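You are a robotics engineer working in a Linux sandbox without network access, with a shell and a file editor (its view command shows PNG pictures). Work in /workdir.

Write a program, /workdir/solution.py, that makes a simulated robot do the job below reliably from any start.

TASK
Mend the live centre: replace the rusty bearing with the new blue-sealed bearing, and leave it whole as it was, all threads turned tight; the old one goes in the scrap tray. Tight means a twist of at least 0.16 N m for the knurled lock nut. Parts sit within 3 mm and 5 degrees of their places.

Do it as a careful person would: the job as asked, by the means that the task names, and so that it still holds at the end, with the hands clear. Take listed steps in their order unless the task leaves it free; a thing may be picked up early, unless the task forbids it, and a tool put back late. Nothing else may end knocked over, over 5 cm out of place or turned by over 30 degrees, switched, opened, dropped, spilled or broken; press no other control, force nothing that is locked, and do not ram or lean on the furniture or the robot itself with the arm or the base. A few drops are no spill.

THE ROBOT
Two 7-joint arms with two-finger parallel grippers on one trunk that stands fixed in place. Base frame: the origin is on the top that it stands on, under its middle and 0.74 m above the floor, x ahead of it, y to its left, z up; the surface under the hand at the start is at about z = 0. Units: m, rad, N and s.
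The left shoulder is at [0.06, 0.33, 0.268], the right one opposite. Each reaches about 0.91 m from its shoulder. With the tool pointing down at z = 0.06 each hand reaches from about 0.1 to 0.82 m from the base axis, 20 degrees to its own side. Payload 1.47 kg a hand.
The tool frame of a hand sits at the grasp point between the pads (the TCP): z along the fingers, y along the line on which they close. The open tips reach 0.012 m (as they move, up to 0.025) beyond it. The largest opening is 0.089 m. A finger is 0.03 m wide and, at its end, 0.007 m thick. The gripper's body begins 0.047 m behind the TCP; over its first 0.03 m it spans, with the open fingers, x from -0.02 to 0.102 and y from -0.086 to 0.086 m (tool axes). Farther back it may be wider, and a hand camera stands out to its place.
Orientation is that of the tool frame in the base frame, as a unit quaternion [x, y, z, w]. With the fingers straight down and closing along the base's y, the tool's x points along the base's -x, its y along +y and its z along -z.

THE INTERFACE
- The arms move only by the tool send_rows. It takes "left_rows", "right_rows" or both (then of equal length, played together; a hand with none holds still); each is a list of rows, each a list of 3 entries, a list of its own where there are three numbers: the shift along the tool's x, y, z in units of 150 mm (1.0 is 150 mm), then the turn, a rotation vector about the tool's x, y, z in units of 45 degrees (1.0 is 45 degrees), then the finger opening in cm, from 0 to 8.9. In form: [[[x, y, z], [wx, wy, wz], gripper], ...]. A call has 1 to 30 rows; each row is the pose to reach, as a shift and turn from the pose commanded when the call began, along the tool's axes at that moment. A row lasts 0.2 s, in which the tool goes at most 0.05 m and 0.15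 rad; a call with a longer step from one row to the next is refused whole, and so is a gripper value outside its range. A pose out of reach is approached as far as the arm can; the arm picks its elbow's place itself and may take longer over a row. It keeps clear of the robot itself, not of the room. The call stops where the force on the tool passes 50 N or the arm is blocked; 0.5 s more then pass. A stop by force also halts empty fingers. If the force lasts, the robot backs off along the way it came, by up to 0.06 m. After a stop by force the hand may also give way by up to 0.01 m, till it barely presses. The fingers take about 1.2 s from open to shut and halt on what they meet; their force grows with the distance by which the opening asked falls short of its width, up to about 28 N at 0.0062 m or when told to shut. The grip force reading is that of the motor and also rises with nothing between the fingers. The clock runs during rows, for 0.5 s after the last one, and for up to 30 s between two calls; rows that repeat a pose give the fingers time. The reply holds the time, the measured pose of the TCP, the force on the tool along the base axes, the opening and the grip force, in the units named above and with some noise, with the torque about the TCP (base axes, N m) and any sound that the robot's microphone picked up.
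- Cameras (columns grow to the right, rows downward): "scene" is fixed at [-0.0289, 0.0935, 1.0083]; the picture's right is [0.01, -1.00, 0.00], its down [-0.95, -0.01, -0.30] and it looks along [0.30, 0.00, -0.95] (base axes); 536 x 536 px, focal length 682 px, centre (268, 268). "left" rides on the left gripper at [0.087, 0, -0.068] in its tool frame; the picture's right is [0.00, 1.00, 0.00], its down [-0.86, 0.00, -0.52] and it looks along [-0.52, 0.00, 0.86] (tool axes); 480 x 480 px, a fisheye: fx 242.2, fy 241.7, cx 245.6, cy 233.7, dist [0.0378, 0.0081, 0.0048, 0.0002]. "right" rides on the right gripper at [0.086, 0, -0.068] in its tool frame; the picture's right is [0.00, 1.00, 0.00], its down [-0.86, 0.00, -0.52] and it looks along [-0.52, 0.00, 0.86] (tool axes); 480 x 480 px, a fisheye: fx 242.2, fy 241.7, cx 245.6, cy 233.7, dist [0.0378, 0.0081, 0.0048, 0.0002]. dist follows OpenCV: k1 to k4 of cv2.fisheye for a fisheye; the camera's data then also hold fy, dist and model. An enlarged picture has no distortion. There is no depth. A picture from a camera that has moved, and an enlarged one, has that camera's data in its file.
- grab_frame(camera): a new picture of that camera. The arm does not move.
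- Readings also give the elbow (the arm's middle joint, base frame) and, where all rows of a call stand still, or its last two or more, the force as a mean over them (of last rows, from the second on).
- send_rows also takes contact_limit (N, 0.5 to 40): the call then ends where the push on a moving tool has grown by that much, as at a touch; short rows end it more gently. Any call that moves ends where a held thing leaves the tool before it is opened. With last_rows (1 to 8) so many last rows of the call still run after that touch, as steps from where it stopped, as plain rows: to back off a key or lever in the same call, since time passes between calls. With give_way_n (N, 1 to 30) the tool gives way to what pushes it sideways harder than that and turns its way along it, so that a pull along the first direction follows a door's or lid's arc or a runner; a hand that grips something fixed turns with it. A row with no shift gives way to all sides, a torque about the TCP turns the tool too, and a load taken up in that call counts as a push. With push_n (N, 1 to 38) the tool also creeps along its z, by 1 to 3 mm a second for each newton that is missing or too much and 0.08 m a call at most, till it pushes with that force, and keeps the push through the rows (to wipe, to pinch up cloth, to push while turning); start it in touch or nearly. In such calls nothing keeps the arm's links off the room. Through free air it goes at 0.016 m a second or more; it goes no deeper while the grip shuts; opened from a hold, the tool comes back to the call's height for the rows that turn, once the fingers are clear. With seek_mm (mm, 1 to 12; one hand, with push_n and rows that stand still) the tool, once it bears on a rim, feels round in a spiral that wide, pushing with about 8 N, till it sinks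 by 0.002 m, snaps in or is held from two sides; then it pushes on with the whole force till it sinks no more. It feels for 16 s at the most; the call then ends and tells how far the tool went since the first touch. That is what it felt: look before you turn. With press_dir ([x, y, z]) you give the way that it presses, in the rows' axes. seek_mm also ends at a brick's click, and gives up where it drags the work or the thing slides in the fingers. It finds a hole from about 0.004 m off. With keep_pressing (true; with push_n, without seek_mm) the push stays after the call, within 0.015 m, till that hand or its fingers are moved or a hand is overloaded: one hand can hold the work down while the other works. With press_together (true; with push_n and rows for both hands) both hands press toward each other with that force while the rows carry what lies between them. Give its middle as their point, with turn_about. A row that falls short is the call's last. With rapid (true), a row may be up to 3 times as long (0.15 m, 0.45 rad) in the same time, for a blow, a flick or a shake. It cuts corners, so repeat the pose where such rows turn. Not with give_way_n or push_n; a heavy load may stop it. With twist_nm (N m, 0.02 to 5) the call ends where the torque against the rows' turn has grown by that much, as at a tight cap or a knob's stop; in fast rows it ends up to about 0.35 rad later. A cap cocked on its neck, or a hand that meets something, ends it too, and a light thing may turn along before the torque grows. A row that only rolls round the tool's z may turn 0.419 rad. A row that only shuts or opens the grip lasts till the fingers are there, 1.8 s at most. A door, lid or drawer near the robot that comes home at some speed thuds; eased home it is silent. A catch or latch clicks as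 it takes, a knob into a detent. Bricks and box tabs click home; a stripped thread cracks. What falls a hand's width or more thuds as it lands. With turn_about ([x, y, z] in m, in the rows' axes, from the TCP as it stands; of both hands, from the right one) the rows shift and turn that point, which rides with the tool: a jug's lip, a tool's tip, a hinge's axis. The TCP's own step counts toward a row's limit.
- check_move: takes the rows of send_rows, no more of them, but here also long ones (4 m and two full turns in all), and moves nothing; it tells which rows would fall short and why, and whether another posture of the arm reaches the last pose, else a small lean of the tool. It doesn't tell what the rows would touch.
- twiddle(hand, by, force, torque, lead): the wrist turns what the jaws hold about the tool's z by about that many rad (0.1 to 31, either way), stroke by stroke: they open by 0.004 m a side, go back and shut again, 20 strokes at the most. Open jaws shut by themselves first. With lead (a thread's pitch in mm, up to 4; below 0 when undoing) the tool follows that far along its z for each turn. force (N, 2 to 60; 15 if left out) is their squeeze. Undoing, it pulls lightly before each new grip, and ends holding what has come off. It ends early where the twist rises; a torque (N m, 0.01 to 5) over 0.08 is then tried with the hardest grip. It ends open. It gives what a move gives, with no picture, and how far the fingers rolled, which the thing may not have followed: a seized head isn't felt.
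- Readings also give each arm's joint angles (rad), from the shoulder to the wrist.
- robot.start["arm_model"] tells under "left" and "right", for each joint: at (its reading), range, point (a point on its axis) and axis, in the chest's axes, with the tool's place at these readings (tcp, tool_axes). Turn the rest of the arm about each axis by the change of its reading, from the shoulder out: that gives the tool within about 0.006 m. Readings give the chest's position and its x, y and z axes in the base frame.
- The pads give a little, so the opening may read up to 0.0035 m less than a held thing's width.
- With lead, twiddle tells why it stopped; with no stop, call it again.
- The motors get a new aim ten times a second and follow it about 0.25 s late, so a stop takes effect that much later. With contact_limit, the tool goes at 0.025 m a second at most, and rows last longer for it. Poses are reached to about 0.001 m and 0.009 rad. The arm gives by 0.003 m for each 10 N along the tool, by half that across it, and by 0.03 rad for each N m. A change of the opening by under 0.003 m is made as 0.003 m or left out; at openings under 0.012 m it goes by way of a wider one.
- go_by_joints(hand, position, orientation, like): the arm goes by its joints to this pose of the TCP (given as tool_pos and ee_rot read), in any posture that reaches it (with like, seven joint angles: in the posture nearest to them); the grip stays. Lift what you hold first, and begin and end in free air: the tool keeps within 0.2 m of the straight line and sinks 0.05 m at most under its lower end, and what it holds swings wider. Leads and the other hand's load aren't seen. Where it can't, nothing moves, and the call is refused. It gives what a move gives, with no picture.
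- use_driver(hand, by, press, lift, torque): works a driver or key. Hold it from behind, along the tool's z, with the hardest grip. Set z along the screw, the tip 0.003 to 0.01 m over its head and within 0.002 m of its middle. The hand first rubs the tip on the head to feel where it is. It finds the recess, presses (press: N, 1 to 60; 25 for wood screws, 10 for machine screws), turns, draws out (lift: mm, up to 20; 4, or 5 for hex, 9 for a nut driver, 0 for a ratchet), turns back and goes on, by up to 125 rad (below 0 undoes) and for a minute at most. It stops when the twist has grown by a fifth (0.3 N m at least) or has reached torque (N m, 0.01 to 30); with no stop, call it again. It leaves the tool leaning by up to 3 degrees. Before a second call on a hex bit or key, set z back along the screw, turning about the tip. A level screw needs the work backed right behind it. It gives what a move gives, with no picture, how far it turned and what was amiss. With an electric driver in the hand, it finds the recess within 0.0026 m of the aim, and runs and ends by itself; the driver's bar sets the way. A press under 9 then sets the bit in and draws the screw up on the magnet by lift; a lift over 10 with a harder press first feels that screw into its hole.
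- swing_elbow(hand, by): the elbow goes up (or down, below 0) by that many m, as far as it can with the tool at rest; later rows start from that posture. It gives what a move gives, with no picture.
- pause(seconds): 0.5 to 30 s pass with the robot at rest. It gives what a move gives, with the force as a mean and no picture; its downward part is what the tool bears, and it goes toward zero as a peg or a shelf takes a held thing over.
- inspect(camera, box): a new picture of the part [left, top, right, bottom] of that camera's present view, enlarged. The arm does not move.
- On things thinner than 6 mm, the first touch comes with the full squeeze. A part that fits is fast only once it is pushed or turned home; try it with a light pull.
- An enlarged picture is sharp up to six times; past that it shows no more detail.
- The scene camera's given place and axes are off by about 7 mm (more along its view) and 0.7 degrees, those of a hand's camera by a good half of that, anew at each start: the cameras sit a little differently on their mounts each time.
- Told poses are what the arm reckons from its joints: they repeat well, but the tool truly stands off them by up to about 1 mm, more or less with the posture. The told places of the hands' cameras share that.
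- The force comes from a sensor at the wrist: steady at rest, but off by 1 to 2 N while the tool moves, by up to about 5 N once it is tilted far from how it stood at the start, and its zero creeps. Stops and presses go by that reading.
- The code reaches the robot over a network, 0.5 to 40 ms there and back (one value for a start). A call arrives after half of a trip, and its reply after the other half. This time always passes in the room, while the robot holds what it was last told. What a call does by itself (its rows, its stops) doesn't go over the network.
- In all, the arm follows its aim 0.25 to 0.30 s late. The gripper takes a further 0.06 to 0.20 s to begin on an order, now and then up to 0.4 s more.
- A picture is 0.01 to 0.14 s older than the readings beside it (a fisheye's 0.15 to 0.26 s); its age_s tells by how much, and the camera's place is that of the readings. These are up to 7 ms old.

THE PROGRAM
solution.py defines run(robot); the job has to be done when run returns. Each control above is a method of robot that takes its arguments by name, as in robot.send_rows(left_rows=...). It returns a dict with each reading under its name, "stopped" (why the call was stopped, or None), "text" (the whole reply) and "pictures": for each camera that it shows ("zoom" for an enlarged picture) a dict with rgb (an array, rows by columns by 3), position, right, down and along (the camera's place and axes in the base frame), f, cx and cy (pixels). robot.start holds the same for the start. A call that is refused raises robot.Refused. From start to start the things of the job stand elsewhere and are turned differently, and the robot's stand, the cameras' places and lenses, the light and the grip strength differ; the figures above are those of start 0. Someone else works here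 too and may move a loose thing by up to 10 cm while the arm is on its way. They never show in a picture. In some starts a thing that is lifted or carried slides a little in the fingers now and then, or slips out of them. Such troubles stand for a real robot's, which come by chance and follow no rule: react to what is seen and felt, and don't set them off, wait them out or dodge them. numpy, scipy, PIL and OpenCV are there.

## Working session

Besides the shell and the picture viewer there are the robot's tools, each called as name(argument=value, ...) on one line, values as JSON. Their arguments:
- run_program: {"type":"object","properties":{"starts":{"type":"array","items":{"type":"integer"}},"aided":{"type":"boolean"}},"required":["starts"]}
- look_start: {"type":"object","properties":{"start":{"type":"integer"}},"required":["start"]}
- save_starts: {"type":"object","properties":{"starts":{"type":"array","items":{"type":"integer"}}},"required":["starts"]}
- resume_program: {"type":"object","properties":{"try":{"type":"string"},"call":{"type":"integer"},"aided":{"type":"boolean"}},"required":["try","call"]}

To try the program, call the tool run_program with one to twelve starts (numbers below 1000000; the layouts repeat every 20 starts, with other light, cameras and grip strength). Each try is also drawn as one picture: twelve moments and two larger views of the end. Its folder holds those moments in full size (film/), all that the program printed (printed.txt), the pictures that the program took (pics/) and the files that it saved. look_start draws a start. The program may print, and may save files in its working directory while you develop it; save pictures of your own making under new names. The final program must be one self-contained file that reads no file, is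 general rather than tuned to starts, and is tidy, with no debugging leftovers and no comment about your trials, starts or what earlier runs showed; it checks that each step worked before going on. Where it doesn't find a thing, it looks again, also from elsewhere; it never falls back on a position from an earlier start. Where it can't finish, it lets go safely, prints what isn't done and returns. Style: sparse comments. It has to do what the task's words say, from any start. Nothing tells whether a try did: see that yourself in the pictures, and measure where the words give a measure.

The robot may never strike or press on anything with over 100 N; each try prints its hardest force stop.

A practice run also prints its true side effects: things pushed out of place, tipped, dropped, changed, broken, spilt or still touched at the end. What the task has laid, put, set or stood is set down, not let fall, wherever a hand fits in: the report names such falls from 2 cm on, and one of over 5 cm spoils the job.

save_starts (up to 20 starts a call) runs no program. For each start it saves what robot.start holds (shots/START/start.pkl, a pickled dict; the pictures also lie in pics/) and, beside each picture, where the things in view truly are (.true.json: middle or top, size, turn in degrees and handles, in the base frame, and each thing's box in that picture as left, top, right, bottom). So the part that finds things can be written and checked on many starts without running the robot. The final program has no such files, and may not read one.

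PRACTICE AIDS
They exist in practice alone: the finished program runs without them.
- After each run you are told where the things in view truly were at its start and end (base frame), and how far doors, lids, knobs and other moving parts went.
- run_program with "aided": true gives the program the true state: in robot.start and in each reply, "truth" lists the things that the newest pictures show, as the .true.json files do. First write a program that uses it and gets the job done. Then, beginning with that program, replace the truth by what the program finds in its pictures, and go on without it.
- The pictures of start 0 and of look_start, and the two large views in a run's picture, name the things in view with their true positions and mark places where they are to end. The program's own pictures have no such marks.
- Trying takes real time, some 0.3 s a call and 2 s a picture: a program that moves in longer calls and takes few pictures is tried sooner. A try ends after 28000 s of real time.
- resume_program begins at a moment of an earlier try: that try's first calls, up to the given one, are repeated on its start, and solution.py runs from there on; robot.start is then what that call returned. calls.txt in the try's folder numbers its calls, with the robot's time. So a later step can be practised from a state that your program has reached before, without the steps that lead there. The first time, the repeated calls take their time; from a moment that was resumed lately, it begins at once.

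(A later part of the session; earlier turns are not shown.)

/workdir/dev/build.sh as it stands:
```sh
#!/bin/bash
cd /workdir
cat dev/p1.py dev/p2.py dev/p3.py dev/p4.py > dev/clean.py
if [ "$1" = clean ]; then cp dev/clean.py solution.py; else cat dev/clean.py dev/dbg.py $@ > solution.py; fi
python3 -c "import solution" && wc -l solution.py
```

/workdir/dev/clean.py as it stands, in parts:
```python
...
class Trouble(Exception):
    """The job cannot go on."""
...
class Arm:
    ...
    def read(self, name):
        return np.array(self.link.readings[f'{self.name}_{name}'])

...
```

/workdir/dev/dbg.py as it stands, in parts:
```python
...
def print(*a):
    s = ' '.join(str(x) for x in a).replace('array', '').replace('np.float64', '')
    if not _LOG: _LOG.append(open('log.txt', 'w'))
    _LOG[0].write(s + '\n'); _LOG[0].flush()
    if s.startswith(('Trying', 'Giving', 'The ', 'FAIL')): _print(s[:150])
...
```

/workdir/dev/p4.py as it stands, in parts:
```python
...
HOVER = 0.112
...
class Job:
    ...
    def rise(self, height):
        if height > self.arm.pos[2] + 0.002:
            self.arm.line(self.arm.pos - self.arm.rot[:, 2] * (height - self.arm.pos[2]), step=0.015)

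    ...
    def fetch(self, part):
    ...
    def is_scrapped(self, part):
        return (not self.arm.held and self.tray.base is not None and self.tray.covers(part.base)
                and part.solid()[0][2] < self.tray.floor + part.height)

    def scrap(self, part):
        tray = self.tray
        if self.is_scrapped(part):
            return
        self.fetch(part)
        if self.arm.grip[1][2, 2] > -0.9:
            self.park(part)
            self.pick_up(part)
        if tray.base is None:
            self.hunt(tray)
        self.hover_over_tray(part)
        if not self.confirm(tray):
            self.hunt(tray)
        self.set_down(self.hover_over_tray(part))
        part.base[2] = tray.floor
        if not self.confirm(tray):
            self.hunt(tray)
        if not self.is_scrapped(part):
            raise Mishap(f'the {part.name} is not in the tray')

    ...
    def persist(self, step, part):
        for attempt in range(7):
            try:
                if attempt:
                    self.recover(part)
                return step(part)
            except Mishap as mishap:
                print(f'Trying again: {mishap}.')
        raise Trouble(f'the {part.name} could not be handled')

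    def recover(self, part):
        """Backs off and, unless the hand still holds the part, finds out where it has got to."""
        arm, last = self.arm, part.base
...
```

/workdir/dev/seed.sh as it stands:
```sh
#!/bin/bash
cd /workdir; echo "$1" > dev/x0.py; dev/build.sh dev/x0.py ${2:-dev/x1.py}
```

```bash
cd /workdir; cat dev/dbg.py; echo ------; cat dev/x0.py; echo ------; cat dev/x3.py; echo -----; cat dev/x4.py; ls runs
```

```text
# ======== DEBUG TAIL
import functools, pickle, traceback
np.set_printoptions(precision=4, suppress=True, linewidth=200)
TRUE = {}
_print, _LOG = print, []
def print(*a):
    s = ' '.join(str(x) for x in a).replace('array', '').replace('np.float64', '')
    if not _LOG: _LOG.append(open('log.txt', 'w'))
    _LOG[0].write(s + '\n'); _LOG[0].flush()
    if s.startswith(('Trying', 'Giving', 'The ', 'FAIL')): _print(s[:150])
JOB = []
VERBOSE = 1
SAVE = 0
_T0 = time.time()
def _key(name):
    if 'valve' in name: return name
    for k in ('cone', 'blue', 'rusty', 'spacer', 'nut', 'tray', 'leaflet'):
        if k in name: return k
    return 'red' if 'bearing' in name else name
def _absorb(reply):
    for t in reply.get('truth', []) or []:
        if 'centre' in t: TRUE[_key(t['name'])] = dict(t, clock=JOB[0].link.readings['clock'] if JOB else 0)
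_call = Link.__call__
def _logged(self, control, **a):
    if time.time() - _T0 > 2400: raise SystemExit('real time')
    try: r = _call(self, control, **a)
    except self.robot.Refused as e:
        self.calls_left += 1
        print('      REFUSED', control, e); raise
    _absorb(r)
    if SAVE and control in ('grab_frame', 'inspect'):
        pickle.dump(dict(pictures=r['pictures'], truth=r.get('truth'), pose=JOB[0].arm.pose(), mount=JOB[0].arm.mount, things=[(t.base, t.frame) for t in JOB[0].things],
                         stack=[JOB[0].things.index(t) for t in JOB[0].stack]), open('shot_%d.pkl' % (1500 - self.calls_left), 'wb'))
    n = 1500 - self.calls_left
    if control in ('send_rows', 'go_by_joints') and (VERBOSE or r['stopped']):
        h = a.get('hand') or ('left' if 'left_rows' in a else 'right')
        R = Rotation.from_quat(r[h + '_ee_rot']).as_matrix()
        print('      #%d %.1f %s%s p=%s yaw=%.0f tilt=%.1f F=%s Tz=%.3f w=%.4f %s %s' % (n, r['clock'], control[:4], len(a.get(h + '_rows', [])) or '', r[h + '_tool_pos'],
              np.degrees(np.arctan2(R[1, 0], R[0, 0])), np.degrees(np.arccos(min(1, -R[2, 2]))), r[h + '_wrist_force'], r[h + '_ft_torque'][2], r[h + '_grip_width'],
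              {k: v for k, v in a.items() if k in ('contact_limit', 'twist_nm', 'push_n', 'seek_mm')} or '', (r['stopped'] or '')[:60]))
    if control == 'check_move' and 'every row is in reach' not in r['text']: print('      CHECK', r['text'][:300])
    for line in r['text'].split('\n'):
        if any(w in line.lower() for w in ('sound', 'heard', 'thud', 'crack', 'click', 'microphone')): print('      SOUND', line)
    return r
Link.__call__ = _logged
def _cmp(thing):
    t = TRUE.get(_key(thing.name))
    if t is None or thing.base is None: return ''
    return 'est %s true %s tilt %s z %s @%.0f err %s' % (thing.base, t['centre'], t['tilt'], t['foot_top_z'], t['clock'], np.round((thing.solid()[0] - t['centre']) * 1000, 1))
def _wrap(cls, name, after=None):
    f = getattr(cls, name)
    @functools.wraps(f)
    def g(self, *a, **k):
        th = a[0] if a and isinstance(a[0], (Part, Box)) else None
        if after is None: print('>>', name, th.name if th else '', 't=%.0f' % JOB[0].link.readings['clock'], '#%d' % (1500 - JOB[0].link.calls_left))
        r = f(self, *a, **k)
        if after: after(self, r, th, a)
        return r
    setattr(cls, name, g)
_init = Job.__init__
def _newinit(self, robot):
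    _init(self, robot); JOB[:] = [self]; _absorb(robot.start)
Job.__init__ = _newinit
for _n in ('pull_off', 'pick_up', 'park', 'scrap', 'fit_on', 'unscrew', 'screw_on', 'recover', 'centre', 'hunt', 'take_off'): _wrap(Job, _n)
_wrap(Job, 'spot', lambda s, r, th, a: a[3] > 0.03 and print('   spot', th.name, r, _cmp(th)))
_wrap(Job, 'confirm', lambda s, r, th, a: print('   confirm', th.name, r, _cmp(th)))
_wrap(Job, 'examine', lambda s, r, th, a: print('   examine', th.name, r, a[1], _cmp(th), th.frame[:, 2] if r else ''))
_search = search
def search(views, thing, others, middle, reach, step, votes=1, fallen=False):
    t0 = time.time(); r = _search(views, thing, others, middle, reach, step, votes, fallen)
    if fallen:
        print('   search', thing.name, len(views), 'views', reach, '%.1fs' % (time.time() - t0), [('%.2f' % s, b + thing.height / 2 * f[:, 2], f[:, 2].round(2)) for s, b, f in r])
        pickle.dump(dict(views=[(v.picture, v.tool, v.bench) for v in views], mount=JOB[0].arm.mount, thing=JOB[0].things.index(thing), things=[(t.base, t.frame) for t in JOB[0].things],
                         args=(middle, reach, step, votes, fallen), truth=TRUE.get(_key(thing.name))), open('search_%d.pkl' % (1500 - JOB[0].link.calls_left), 'wb'))
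    elif reach < 0.03: print('   score', thing.name, ['%.2f' % s for s, b, f in r])
    return r
_fit = fit
def fit(*a):
    r = _fit(*a); print('   share %.2f' % r[1]); return r
def _cal(s, r, th, a):
    print('   calibrated', s.arm.name, r, s.arm.mount, _cmp(s.cone), 'walls', [(w.round(2), round(o - w @ s.plate.base, 2)) for w, o in s.room.walls])
    s.room.gap(np.zeros((1, 3)))
    h = ((s.room.field < 0) * np.arange(1, s.room.free.shape[2] + 1)).max(2)
    cv2.imwrite('room.png', cv2.resize(cv2.applyColorMap((h[::-1, ::-1] * 9).astype(np.uint8), cv2.COLORMAP_JET), None, fx=4, fy=4, interpolation=0))
_wrap(Job, 'calibrate', _cal)
_wrap(Pilot, 'hover', lambda s, r, th, a: print('   hover', s.arm.name, s.arm.pos, 'strain %.2f' % s.cost(a[0][r], a[1][r], a[3], s.things), 'q', s.arm.read('joint angles')))

_wrap(Job, 'fit_mount', lambda s, r, th, a: print('   mount', r, s.arm.mount, s.plate.base))
_wrap(Job, 'feel_for', lambda s, r, th, a: print('   felt', th.name, r, '%.1f mm over its seat' % (1000 * (th.base[2] - th.seat))))
def save_state(j):
    a = j.arm
    d = dict(things=[(t.base, t.frame) for t in j.things], stack=[j.things.index(t) for t in j.stack], arm=a.name,
             arms=[(b.mount, b.pos, b.rot, b.opening, b.held and j.things.index(b.held), b.grip) for b in j.arms],
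             free=np.packbits(j.room.free), walls=j.room.walls, mid=j.room.cells[0, 0, 0] + 0.6, model=j.link.readings['arm_model'], left=j.link.calls_left, centred=j.centred,
             readings={k: v for k, v in j.link.readings.items() if k != 'pictures'})
    pickle.dump(d, open('state_%d.pkl' % (1500 - j.link.calls_left), 'wb'))
def load_state(robot, f):
    d = pickle.load(open(f, 'rb'))
    class Shim:
        start = dict(d['readings'], **robot.start)
        def __getattr__(s, k): return getattr(robot, k)
    j = Job(Shim()); j.link.calls_left = d['left']
    for t, (b, fr) in zip(j.things, d['things']): t.base, t.frame = b, fr
    j.stack = [j.things[k] for k in d['stack']]
    for b, (m, p, r, o, h, g) in zip(j.arms, d['arms']): b.mount, b.pos, b.rot, b.opening, b.held, b.grip = m, p, r, o, h and j.things[h], g
    j.arm, idle = sorted(j.arms, key=lambda b: b.name != d['arm'])
    j.room = Room(d['mid'], j.arms); j.room.free = np.unpackbits(d['free'])[:j.room.free.size].reshape(j.room.free.shape) > 0; j.room.walls = d['walls']
    j.pilot = Pilot(j.arm, idle, j.room, j.things); j.zooms = []; j.centred = d.get('centred', False)
    return j
def peek(j, tag=''):
    j.arm.look(); a = j.arm
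    if a.held:
        pos, rot = a.pose(); t = TRUE.get(_key(a.held.name))
        mid = pos + rot @ (a.grip[0] + a.grip[1][:, 2] * a.held.height / 2)
        print('   PEEK', tag, a.held.name, 'true-expected (tool axes, mm)', np.round(rot.T @ (t['centre'] - mid) * 1000, 1), 'tilt', t['tilt'], 'z', t['foot_top_z'], '@%.0f' % t['clock'])
_fetch = Job.fetch
def _newfetch(self, part):
    save_state(self); _fetch(self, part); save_state(self)
Job.fetch = _newfetch
_hover = Pilot.hover
def _newhover(self, *a, **k):
    r = _hover(self, *a, **k)
    if self.arm.held and 'truth' in self.arm.link.readings: peek(JOB[0])
    return r
Pilot.hover = _newhover
------
RUN,K,FIRST,LAST='020_start34',213,5,6
------
def upset(j, part, mode, rng):
    arm = j.arm
    centre = j.centre
    j.centre = lambda part: None
    if mode == 'lie':
        p0 = -0.7 if part is j.cone else -0.55
        arm.still(1, 2 * part.radius + 0.024)
        places, rots, _ = pick_poses(part, [p0])
        j.take(part, places[j.pilot.hover(places, rots, HOVER, arm.opening, spare=[part])])
        j.rise(arm.pos[2] + HOVER)
        spots, extra = j.free_spots(part)
        spots, rots = np.repeat(spots, len(YAWS), 0), np.tile(YAWS @ DOWN @ ry(np.pi / 2 + p0), (len(spots), 1, 1))
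        places = spots + part.radius * UP - rots @ (arm.grip[0] + part.height / 2 * arm.grip[1][:, 2])
        best = j.pilot.hover(places, rots, HOVER, arm.opening + 0.07, np.repeat(extra, len(YAWS)) + rng.uniform(0, 2, len(rots)))
        print('short', j.lower(places[best] + 0.004 * arm.rot[:, 2], 0.04, 4))
        j.release()
    else:
        j.pick_up(part)
        side = rng.choice([-1, 1])
        at = {'lean': j.plate.base + j.plate.frame @ [rng.uniform(-0.04, 0.04), side * (0.0415 + 0.005), 0.017],
              'plate': j.plate.base + j.plate.frame @ [side * 0.041, rng.uniform(-0.02, 0.02), 0.016],
              'tray': j.tray.base + j.tray.frame @ [side * 0.043, rng.uniform(-0.02, 0.02), 0.035]}[mode]
        places, rots = put_poses(arm.grip, at, YAWS)
        best = j.pilot.hover(places, rots, HOVER, 2 * part.radius + 0.014)
        j.lower(places[best])
        j.release()
    j.centre = centre
    arm.still(5); arm.look()
    print('UPSET', part.name, mode, TRUE[_key(part.name)])
    part.base = arm.pos * FLAT + ring(0.1)[rng.integers(12)]

def run(robot):
    global VERBOSE
    VERBOSE = 0
    j = load_state(robot, '/workdir/runs/%s/state_%d.pkl' % (RUN, K))
    arm = j.arm
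    rng = np.random.default_rng(SEED)
    for name, mode in MODES:
        part = getattr(j, name)
        try:
            upset(j, part, mode, rng)
            first = [1]
            def step(part):
                if first: first.pop(); raise Mishap('test')
                j.take_off(part)
            VERBOSE = 1
            j.persist(step, part)
            VERBOSE = 0
            arm.still(3); arm.look()
            print('RESULT', part.name, mode, part.base, TRUE[_key(part.name)])
        except (Mishap, Trouble) as e:
            print('FAIL', part.name, mode, e); j.withdraw()
            if part.base is None: part.base = np.array(TRUE[_key(part.name)]['centre']) * FLAT
-----
def run(robot):
    j = load_state(robot, '/workdir/runs/%s/state_%d.pkl' % (RUN, K))
    steps = list(j.steps())[FIRST:LAST]
    try:
        while steps:
            steps[0][1](); steps.pop(0)
        print('The steps are done.')
    except (Trouble, Mishap, robot.Refused) as trouble:
        print(f'Giving up: {trouble}.')
    j.withdraw()
002_start3
003_start3
004_start3
005_start12
005_start7
006_start7
007_start0
007_start7
008_start0
008_start14
008_start5
008_start8
009_start5
010_start14
011_start14
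012_start0
012_start5
012_start7
012_start8
013_start8
014_start8
015_start0
015_start1
015_start14
015_start18
015_start4
015_start5
016_start8
017_start8
018_start21
018_start22
018_start25
018_start28
018_start34
018_start38
019_start38
020_start28
020_start34
020_start38
020_start43
020_start44
020_start46
020_start47
020_start52
021_start34
```

```bash
cd /workdir; ls runs/021_start34 runs/020_start34 | head -80; cat runs/021_start34/log.txt | cut -c1-220 | head -120
```

```text
runs/020_start34:
calls.txt
film
film.png
pics
printed.txt
room.png
search_151.pkl
search_165.pkl
search_199.pkl
search_213.pkl
search_234.pkl
search_246.pkl
search_267.pkl
search_284.pkl
search_305.pkl
search_322.pkl
search_343.pkl
search_360.pkl
solution.py
state_105.pkl
state_111.pkl
state_118.pkl
state_124.pkl
state_131.pkl
state_165.pkl
state_178.pkl
state_213.pkl
state_24.pkl
state_246.pkl
state_284.pkl
state_30.pkl
state_322.pkl
state_36.pkl
state_360.pkl
state_92.pkl
state_98.pkl

runs/021_start34:
calls.txt
film
film.png
log.txt
pics
printed.txt
search_236.pkl
search_253.pkl
solution.py
state_213.pkl
>> scrap rusty bearing t=346 #213
>> pick_up rusty bearing t=346 #213
      #214 347.4 send1 p=[0.3744, -0.3865, 0.2195] yaw=-120 tilt=0.1 F=[0.7, -0.5, -0.1] Tz=0.000 w=0.0660  
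      #215 353.0 go_b p=[0.4172, -0.3297, 0.1426] yaw=134 tilt=0.2 F=[0.7, -0.4, 0.0] Tz=0.000 w=0.0660  
   hover right [ 0.4171 -0.3295  0.1423] strain 0.00 q [ 0.044 -0.258 -0.044  2.576 -0.014  0.82  -2.337]
      #217 354.2 send3 p=[0.4177, -0.3299, 0.063] yaw=134 tilt=0.2 F=[0.6, -0.3, 0.1] Tz=0.000 w=0.0660  
      #218 356.9 send11 p=[0.4171, -0.3298, 0.0301] yaw=134 tilt=0.2 F=[0.8, -0.3, 0.2] Tz=0.000 w=0.0660 {'contact_limit': 5} 
      #219 358.9 send2 p=[0.4171, -0.3298, 0.03] yaw=134 tilt=0.2 F=[0.8, -0.4, 0.1] Tz=0.000 w=0.0000  
Trying again: the rusty bearing is not between the fingers.
>> recover rusty bearing t=359 #219
      #220 360.4 send1 p=[0.417, -0.3298, 0.0299] yaw=134 tilt=0.3 F=[0.7, -0.3, 0.1] Tz=0.000 w=0.0576  
      #221 362.5 send8 p=[0.4169, -0.3296, 0.1495] yaw=134 tilt=0.3 F=[0.5, -0.4, -0.2] Tz=0.000 w=0.0576  
      #222 363.9 send1 p=[0.4169, -0.3296, 0.1497] yaw=134 tilt=0.3 F=[0.5, -0.4, 0.0] Tz=0.000 w=0.0235  
      #223 366.1 go_b p=[0.1409, -0.0567, 0.1488] yaw=180 tilt=0.3 F=[0.6, -0.3, -0.1] Tz=0.010 w=0.0235  
   hover right [ 0.1414 -0.0566  0.1495] strain 0.00 q [ 1.272 -0.555  0.012  2.786  0.005  0.906 -1.862]
      #225 372.2 send28 p=[0.1416, -0.0566, 0.0671] yaw=180 tilt=0.2 F=[0.7, -0.4, 0.0] Tz=0.000 w=0.0235 {'contact_limit': 5} 
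      #226 373.9 send6 p=[0.1413, -0.0571, 0.1497] yaw=180 tilt=0.3 F=[0.7, -0.3, -0.2] Tz=0.000 w=0.0235  
   felt rusty bearing False -5.9 mm over its seat
>> hunt rusty bearing t=374 #226
      #227 375.8 go_b p=[0.3557, -0.2317, 0.3006] yaw=120 tilt=0.3 F=[0.7, -0.3, 0.1] Tz=0.000 w=0.0235  
      #229 378.0 go_b p=[0.456, -0.2312, 0.3002] yaw=60 tilt=0.2 F=[0.6, -0.4, 0.0] Tz=0.000 w=0.0235  
      #231 380.1 go_b p=[0.5054, -0.3184, 0.3] yaw=-0 tilt=0.3 F=[0.6, -0.1, -0.2] Tz=0.000 w=0.0235  
      #233 382.1 go_b p=[0.4553, -0.4045, 0.3005] yaw=-60 tilt=0.3 F=[0.5, -0.4, 0.0] Tz=0.000 w=0.0235  
      #235 384.4 go_b p=[0.3558, -0.405, 0.3002] yaw=-120 tilt=0.1 F=[0.4, 0.0, -0.1] Tz=0.010 w=0.0235  
   search rusty bearing 5 views 0.5 3.2s [('0.74', ([ 0.3658, -0.25  ,  0.0168]), ([0.24, 0.24, 0.94])), ('0.44', ([ 0.5058, -0.402 ,  0.021 ]), ([-0.92,  0.38,  0.  ])), ('0.37', ([ 0.4778, -0.382 ,  0.006 ]), ([0., 0.,
      #237 389.1 go_b p=[0.3295, -0.3135, 0.2198] yaw=-120 tilt=0.3 F=[0.5, -0.4, 0.2] Tz=0.000 w=0.0235  
      #240 391.5 go_b p=[0.4018, -0.3127, 0.2199] yaw=-60 tilt=0.3 F=[0.5, -0.4, -0.1] Tz=0.000 w=0.0235  
      #243 393.6 go_b p=[0.4387, -0.2499, 0.2205] yaw=0 tilt=0.1 F=[0.3, -0.3, -0.1] Tz=0.000 w=0.0235  
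      #246 394.9 go_b p=[0.4392, -0.2503, 0.2503] yaw=-0 tilt=0.2 F=[0.3, -0.3, -0.2] Tz=0.000 w=0.0235  
      #247 397.7 go_b p=[0.329, -0.1867, 0.2503] yaw=120 tilt=0.3 F=[0.5, -0.1, -0.1] Tz=0.000 w=0.0235  
      #248 398.5 go_b p=[0.329, -0.1868, 0.2196] yaw=120 tilt=0.3 F=[0.3, -0.3, -0.2] Tz=0.000 w=0.0235  
      #251 401.0 go_b p=[0.2928, -0.2502, 0.22] yaw=180 tilt=0.3 F=[0.5, -0.1, 0.0] Tz=0.000 w=0.0235  
   search rusty bearing 5 views 0.020920164833920778 0.3s [('0.76', ([ 0.3688, -0.2491,  0.01  ]), ([0., 0., 1.]))]
   examine rusty bearing True [ 0.3658 -0.25    0.0168]  [0. 0. 1.]
>> scrap rusty bearing t=401 #253
The steps are done.
```

```bash
cd /workdir; grep -n -B12 -A3 "slipped" runs/020_start*/log.txt runs/018_start*/log.txt | cut -c1-200 | grep -v "search\|share\|score" | head -150
```

```text
grep: runs/020_start*/log.txt: No such file or directory
grep: runs/018_start*/log.txt: No such file or directory
```

```bash
cd /workdir; grep -B7 "has slipped" runs/020_start*/printed.txt runs/018_start*/printed.txt runs/015_start*/printed.txt | cut -c1-190 | grep -v "search\|share\|score" | head -150
```

```text
runs/020_start34/printed.txt-   hover right [ 0.1414 -0.0566  0.1395] strain 0.98 q [ 1.285 -0.527 -0.005  2.796 -0.002  0.874 -2.641]
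runs/020_start34/printed.txt-      #128 232.3 send2 p=[0.1415, -0.0567, 0.0878] yaw=-135 tilt=0.2 F=[0.3, -0.4, 0.3] Tz=0.010 w=0.0581  
runs/020_start34/printed.txt-      #129 234.4 send8 p=[0.1415, -0.0567, 0.063] yaw=-135 tilt=0.2 F=[0.2, -0.2, 0.3] Tz=0.010 w=0.0581 {'contact_limit': 5} 
runs/020_start34/printed.txt-      #130 236.5 send2 p=[0.1416, -0.0567, 0.0631] yaw=-135 tilt=0.1 F=[0.4, -0.4, 0.5] Tz=0.010 w=0.0420  
runs/020_start34/printed.txt-      #131 240.2 send16 p=[0.1412, -0.0565, 0.1393] yaw=-135 tilt=0.1 F=[0.2, -0.3, -0.6] Tz=0.000 w=0.0420  
runs/020_start34/printed.txt-      #132 242.1 go_b p=[0.242, -0.1052, 0.1413] yaw=159 tilt=0.5 F=[0.3, -0.2, 0.3] Tz=0.000 w=0.0011  stopped (right hand): the held thing left the tool; the c
runs/020_start34/printed.txt-      SOUND heard: thud
runs/020_start34/printed.txt:Trying again: the rusty bearing has slipped out.
--
runs/020_start34/printed.txt-      #176 296.8 send9 p=[0.2233, -0.0998, 0.0307] yaw=-22 tilt=11.5 F=[0.5, -0.5, 0.1] Tz=0.010 w=0.0656 {'contact_limit': 5} 
runs/020_start34/printed.txt-      #177 298.5 send2 p=[0.2228, -0.0993, 0.0306] yaw=-22 tilt=11.5 F=[0.5, 0.0, 0.4] Tz=0.000 w=0.0411  
runs/020_start34/printed.txt-      #178 300.7 send8 p=[0.2026, -0.0909, 0.1404] yaw=-22 tilt=11.5 F=[0.5, -0.3, -0.9] Tz=0.010 w=0.0411  
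runs/020_start34/printed.txt-      #179 301.6 go_b p=[0.2024, -0.0909, 0.1696] yaw=-22 tilt=11.5 F=[0.4, -0.2, -0.6] Tz=0.000 w=0.0411  
runs/020_start34/printed.txt-      #180 303.5 go_b p=[0.3661, -0.2517, 0.1699] yaw=-135 tilt=11.4 F=[0.5, -0.2, -0.7] Tz=-0.010 w=0.0400  
runs/020_start34/printed.txt-      #181 304.2 go_b p=[0.3647, -0.2514, 0.1688] yaw=-135 tilt=11.5 F=[-0.5, -0.4, -1.6] Tz=-0.020 w=0.0180  stopped (right hand): the held thing left the tool;
runs/020_start34/printed.txt-      SOUND heard: thud
runs/020_start34/printed.txt:Trying again: the rusty bearing has slipped out.
--
runs/020_start38/printed.txt-      #106 178.4 send1 p=[0.2771, 0.0309, 0.1394] yaw=68 tilt=0.2 F=[-0.1, 0.3, -0.2] Tz=0.000 w=0.0513  
runs/020_start38/printed.txt-      #107 179.7 go_b p=[0.2601, 0.1603, 0.1397] yaw=90 tilt=0.3 F=[0.0, 0.2, -0.1] Tz=0.000 w=0.0513  
runs/020_start38/printed.txt-   hover left [0.2603 0.16   0.1395] strain 0.00 q [ 0.688 -0.641  0.017  2.869  0.01   0.908  2.271]
runs/020_start38/printed.txt-      #109 180.4 send1 p=[0.2599, 0.16, 0.1169] yaw=90 tilt=0.3 F=[0.1, 0.5, 0.1] Tz=0.000 w=0.0513  
runs/020_start38/printed.txt-      #110 182.5 send8 p=[0.2603, 0.1599, 0.0937] yaw=90 tilt=0.3 F=[0.0, 0.3, -0.1] Tz=-0.010 w=0.0513 {'contact_limit': 5} 
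runs/020_start38/printed.txt-      #111 184.1 send2 p=[0.26, 0.1601, 0.0934] yaw=90 tilt=0.3 F=[-0.2, 0.5, 0.4] Tz=-0.010 w=0.0348  
runs/020_start38/printed.txt-      #112 186.8 send10 p=[0.2606, 0.1597, 0.1398] yaw=90 tilt=0.3 F=[0.1, 0.1, -0.2] Tz=0.000 w=0.0024  stopped in row 10 (left hand): the held thing left the t
runs/020_start38/printed.txt:Trying again: the red bearing has slipped out.
--
runs/020_start47/printed.txt-      #323 537.2 send2 p=[0.1392, 0.6841, 0.0498] yaw=135 tilt=0.1 F=[-0.1, 0.5, 0.6] Tz=0.020 w=0.0519  
runs/020_start47/printed.txt->> centre cone head t=537 #323
runs/020_start47/printed.txt-      #324 539.2 send5 p=[0.1393, 0.6841, 0.0496] yaw=-135 tilt=0.2 F=[-0.3, 0.7, 0.5] Tz=0.000 w=0.0636  
runs/020_start47/printed.txt-      #325 540.9 send2 p=[0.139, 0.6846, 0.05] yaw=-135 tilt=0.4 F=[0.5, -0.1, 1.1] Tz=-0.010 w=0.0519  
runs/020_start47/printed.txt-      #326 543.1 send8 p=[0.1386, 0.6843, 0.1619] yaw=-135 tilt=0.3 F=[-0.4, 0.7, -5.7] Tz=0.000 w=0.0519  
runs/020_start47/printed.txt-      #327 544.6 go_b p=[0.212, 0.5225, 0.167] yaw=-156 tilt=1.4 F=[-0.4, 0.5, -0.2] Tz=-0.020 w=0.0195  stopped (left hand): the held thing left the tool; the c
runs/020_start47/printed.txt-      SOUND heard: thud
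runs/020_start47/printed.txt:Trying again: the cone head has slipped out.
--
runs/018_start38/printed.txt-      #262 383.8 send3 p=[0.3323, -0.0169, 0.0586] yaw=-158 tilt=0.3 F=[0.4, 0.5, -0.1] Tz=0.000 w=0.0537  
runs/018_start38/printed.txt-      #263 386.3 send10 p=[0.3322, -0.0169, 0.029] yaw=-158 tilt=0.2 F=[0.2, 0.6, -0.3] Tz=0.000 w=0.0537 {'contact_limit': 5} 
runs/018_start38/printed.txt-      #264 388.1 send2 p=[0.3321, -0.0167, 0.0289] yaw=-158 tilt=0.2 F=[0.2, 0.8, -0.4] Tz=0.000 w=0.0300  
runs/018_start38/printed.txt->> centre spacer t=388 #264
runs/018_start38/printed.txt-      #265 390.0 send5 p=[0.3314, -0.0172, 0.0288] yaw=-67 tilt=0.1 F=[0.1, 0.5, -0.2] Tz=-0.010 w=0.0421  
runs/018_start38/printed.txt-      #266 391.3 send2 p=[0.3326, -0.0167, 0.0287] yaw=-67 tilt=0.3 F=[-0.3, 0.2, -0.2] Tz=0.000 w=0.0300  
runs/018_start38/printed.txt-      #267 392.8 send8 p=[0.3321, -0.0164, 0.1026] yaw=-67 tilt=0.1 F=[0.1, 0.7, -0.4] Tz=-0.010 w=0.0000  stopped in row 6 (left hand): the held thing left the 
runs/018_start38/printed.txt:Trying again: the spacer has slipped out.
--
runs/015_start0/printed.txt-      #162 258.2 send3 p=[0.3361, 0.2193, 0.051] yaw=180 tilt=0.3 F=[0.1, 0.0, -0.1] Tz=0.000 w=0.0660  
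runs/015_start0/printed.txt-      #163 260.5 send9 p=[0.3372, 0.219, 0.0277] yaw=180 tilt=0.0 F=[0.2, 0.1, -0.1] Tz=0.000 w=0.0660 {'contact_limit': 5} 
runs/015_start0/printed.txt-      #164 262.3 send2 p=[0.3368, 0.2189, 0.0279] yaw=180 tilt=0.0 F=[0.0, -0.1, 0.1] Tz=-0.010 w=0.0420  
runs/015_start0/printed.txt->> centre blue bearing t=262 #164
runs/015_start0/printed.txt-      #165 264.4 send5 p=[0.334, 0.2337, 0.0274] yaw=-91 tilt=1.6 F=[2.5, 45.3, 6.0] Tz=-1.460 w=0.0544  
runs/015_start0/printed.txt-      #166 266.5 send2 p=[0.3282, 0.2336, 0.0285] yaw=-91 tilt=2.5 F=[-11.5, 43.0, 19.1] Tz=-1.310 w=0.0416  
runs/015_start0/printed.txt-      #167 268.7 send8 p=[0.3372, 0.2192, 0.1399] yaw=-90 tilt=0.4 F=[0.1, 0.2, -0.3] Tz=0.000 w=0.0276  stopped in row 8 (left hand): the held thing left the too
runs/015_start0/printed.txt:Trying again: the blue bearing has slipped out.
--
runs/015_start1/printed.txt->> pull_off cone head t=32 #25
runs/015_start1/printed.txt-      #26 35.2 send1 p=[0.2648, 0.1612, 0.1702] yaw=-144 tilt=0.1 F=[0.2, 0.3, 0.0] Tz=0.000 w=0.0679  
runs/015_start1/printed.txt-      #27 36.2 go_b p=[0.26, 0.1599, 0.1616] yaw=-135 tilt=0.2 F=[0.1, 0.1, 0.0] Tz=0.000 w=0.0679  
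runs/015_start1/printed.txt-   hover right [0.26  0.16  0.162] strain 0.00 q [ 1.136  0.264  0.051  1.904 -0.014  0.976 -2.731]
runs/015_start1/printed.txt-      #29 42.3 send27 p=[0.2603, 0.16, 0.0818] yaw=-135 tilt=0.3 F=[0.1, 0.3, 0.0] Tz=0.000 w=0.0679 {'contact_limit': 5} 
runs/015_start1/printed.txt-      #30 44.4 send2 p=[0.2605, 0.1601, 0.0821] yaw=-135 tilt=0.1 F=[0.3, 0.1, 0.3] Tz=0.000 w=0.0521  
runs/015_start1/printed.txt-      #31 47.1 send17 p=[0.26, 0.1598, 0.1329] yaw=-135 tilt=0.3 F=[0.1, -1.3, 2.0] Tz=-0.010 w=0.0247  stopped in row 11 (right hand): the held thing left the to
runs/015_start1/printed.txt:Trying again: the cone head has slipped out.
--
runs/015_start14/printed.txt-      #106 195.1 send1 p=[0.0495, -0.0946, 0.1398] yaw=-127 tilt=0.1 F=[-0.2, -0.1, 0.0] Tz=-0.010 w=0.0508  
runs/015_start14/printed.txt-      #107 196.4 go_b p=[0.1422, -0.0559, 0.1397] yaw=-158 tilt=0.1 F=[0.3, 0.1, -0.3] Tz=0.000 w=0.0508  
runs/015_start14/printed.txt-   hover right [ 0.1422 -0.0559  0.1395] strain 0.00 q [ 1.281 -0.525 -0.003  2.796  0.     0.873 -2.255]
runs/015_start14/printed.txt-      #109 197.2 send1 p=[0.1418, -0.0563, 0.1171] yaw=-158 tilt=0.2 F=[-0.2, -0.2, -0.2] Tz=0.000 w=0.0508  
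runs/015_start14/printed.txt-      #110 199.4 send8 p=[0.142, -0.0556, 0.0937] yaw=-158 tilt=0.0 F=[0.0, -0.2, 0.1] Tz=0.000 w=0.0508 {'contact_limit': 5} 
runs/015_start14/printed.txt-      #111 200.8 send2 p=[0.142, -0.0556, 0.0938] yaw=-158 tilt=0.1 F=[0.0, -0.1, 0.8] Tz=0.000 w=0.0348  
runs/015_start14/printed.txt-      #112 203.4 send10 p=[0.1423, -0.0555, 0.1398] yaw=-158 tilt=0.0 F=[0.3, 0.1, -0.1] Tz=-0.010 w=0.0024  stopped in row 10 (right hand): the held thing left 
runs/015_start14/printed.txt:Trying again: the red bearing has slipped out.
```

```bash
cd /workdir; python3 - <<'E'
s=open('dev/p4.py').read()
s=s.replace("""        tray = self.tray
        if self.is_scrapped(part):
            return
        self.fetch(part)
""","""        tray = self.tray
        self.fetch(part)
""")
s=s.replace("""                print(f'Trying again: {mishap}.')
        raise Trouble(f'the {part.name} could not be handled')
""","""                print(f'Trying again: {mishap}.')
        if not (part is self.rusty and self.is_scrapped(part)):
            raise Trouble(f'the {part.name} could not be handled')
        self.rise(HOVER + part.hold)
""")
open('dev/p4.py','w').write(s)
E
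dev/seed.sh "RUN,K,FIRST,LAST='020_start34',213,5,6" dev/x4.py
```

```text
1362 solution.py
```

resume_program(try="020_start34", call=213)

```text
start 34: the program ran to its end; ended at 606 s after 202 calls; force stops 0; side effects: none; picture: runs/022_start34/film.png
truly, at the start (base frame, m): blue-sealed bearing middle [0.044, 0.141, 0.006], turned 24.0 degrees; cone head middle [0.141, -0.057, 0.076], turned -45.0 degrees; centre scrap top [0.354, -0.269, 0.004], turned -45.0 degrees; red valve middle [0.523, -0.424, 0.038], turned -45.0 degrees; blue valve middle [0.481, -0.382, 0.038], turned -45.0 degrees; leaflet middle [0.355, 0.022, 0.133], turned -35.0 degrees; yellow valve middle [0.566, -0.466, 0.038], turned -45.0 degrees; valve block middle [0.523, -0.424, 0.008], turned -45.0 degrees; scrap tray middle [0.354, -0.269, 0.014], turned -45.0 degrees
truly, at the end (base frame, m): blue-sealed bearing middle [0.044, 0.141, 0.006], turned 24.0 degrees; brass spacer middle [-0.076, -0.086, 0.009], turned 17.0 degrees; red-sealed bearing middle [0.049, -0.096, 0.006], turned -23.0 degrees; cone head middle [0.268, -0.153, 0.044], turned -90.0 degrees; knurled lock nut middle [-0.034, -0.129, 0.007], turned 64.0 degrees; rusty bearing middle [0.348, -0.279, 0.01], turned 144.0 degrees; centre scrap top [0.349, -0.279, 0.004], turned -52.0 degrees; scrap tray middle [0.349, -0.279, 0.014], turned -52.0 degrees; blue valve middle [0.481, -0.382, 0.038], turned -45.0 degrees; red valve middle [0.523, -0.424, 0.038], turned -45.0 degrees; leaflet middle [0.355, 0.022, 0.133], turned -35.0 degrees; valve block middle [0.523, -0.424, 0.008], turned -45.0 degrees; yellow valve middle [0.566, -0.466, 0.038], turned -45.0 degrees
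Trying again: the rusty bearing is not between the fingers.
Trying again: the fingers met something on the way to the rusty bearing.
Trying again: the rusty bearing has slipped out.
Trying again: the rusty bearing has slipped out.
The steps are done.
```

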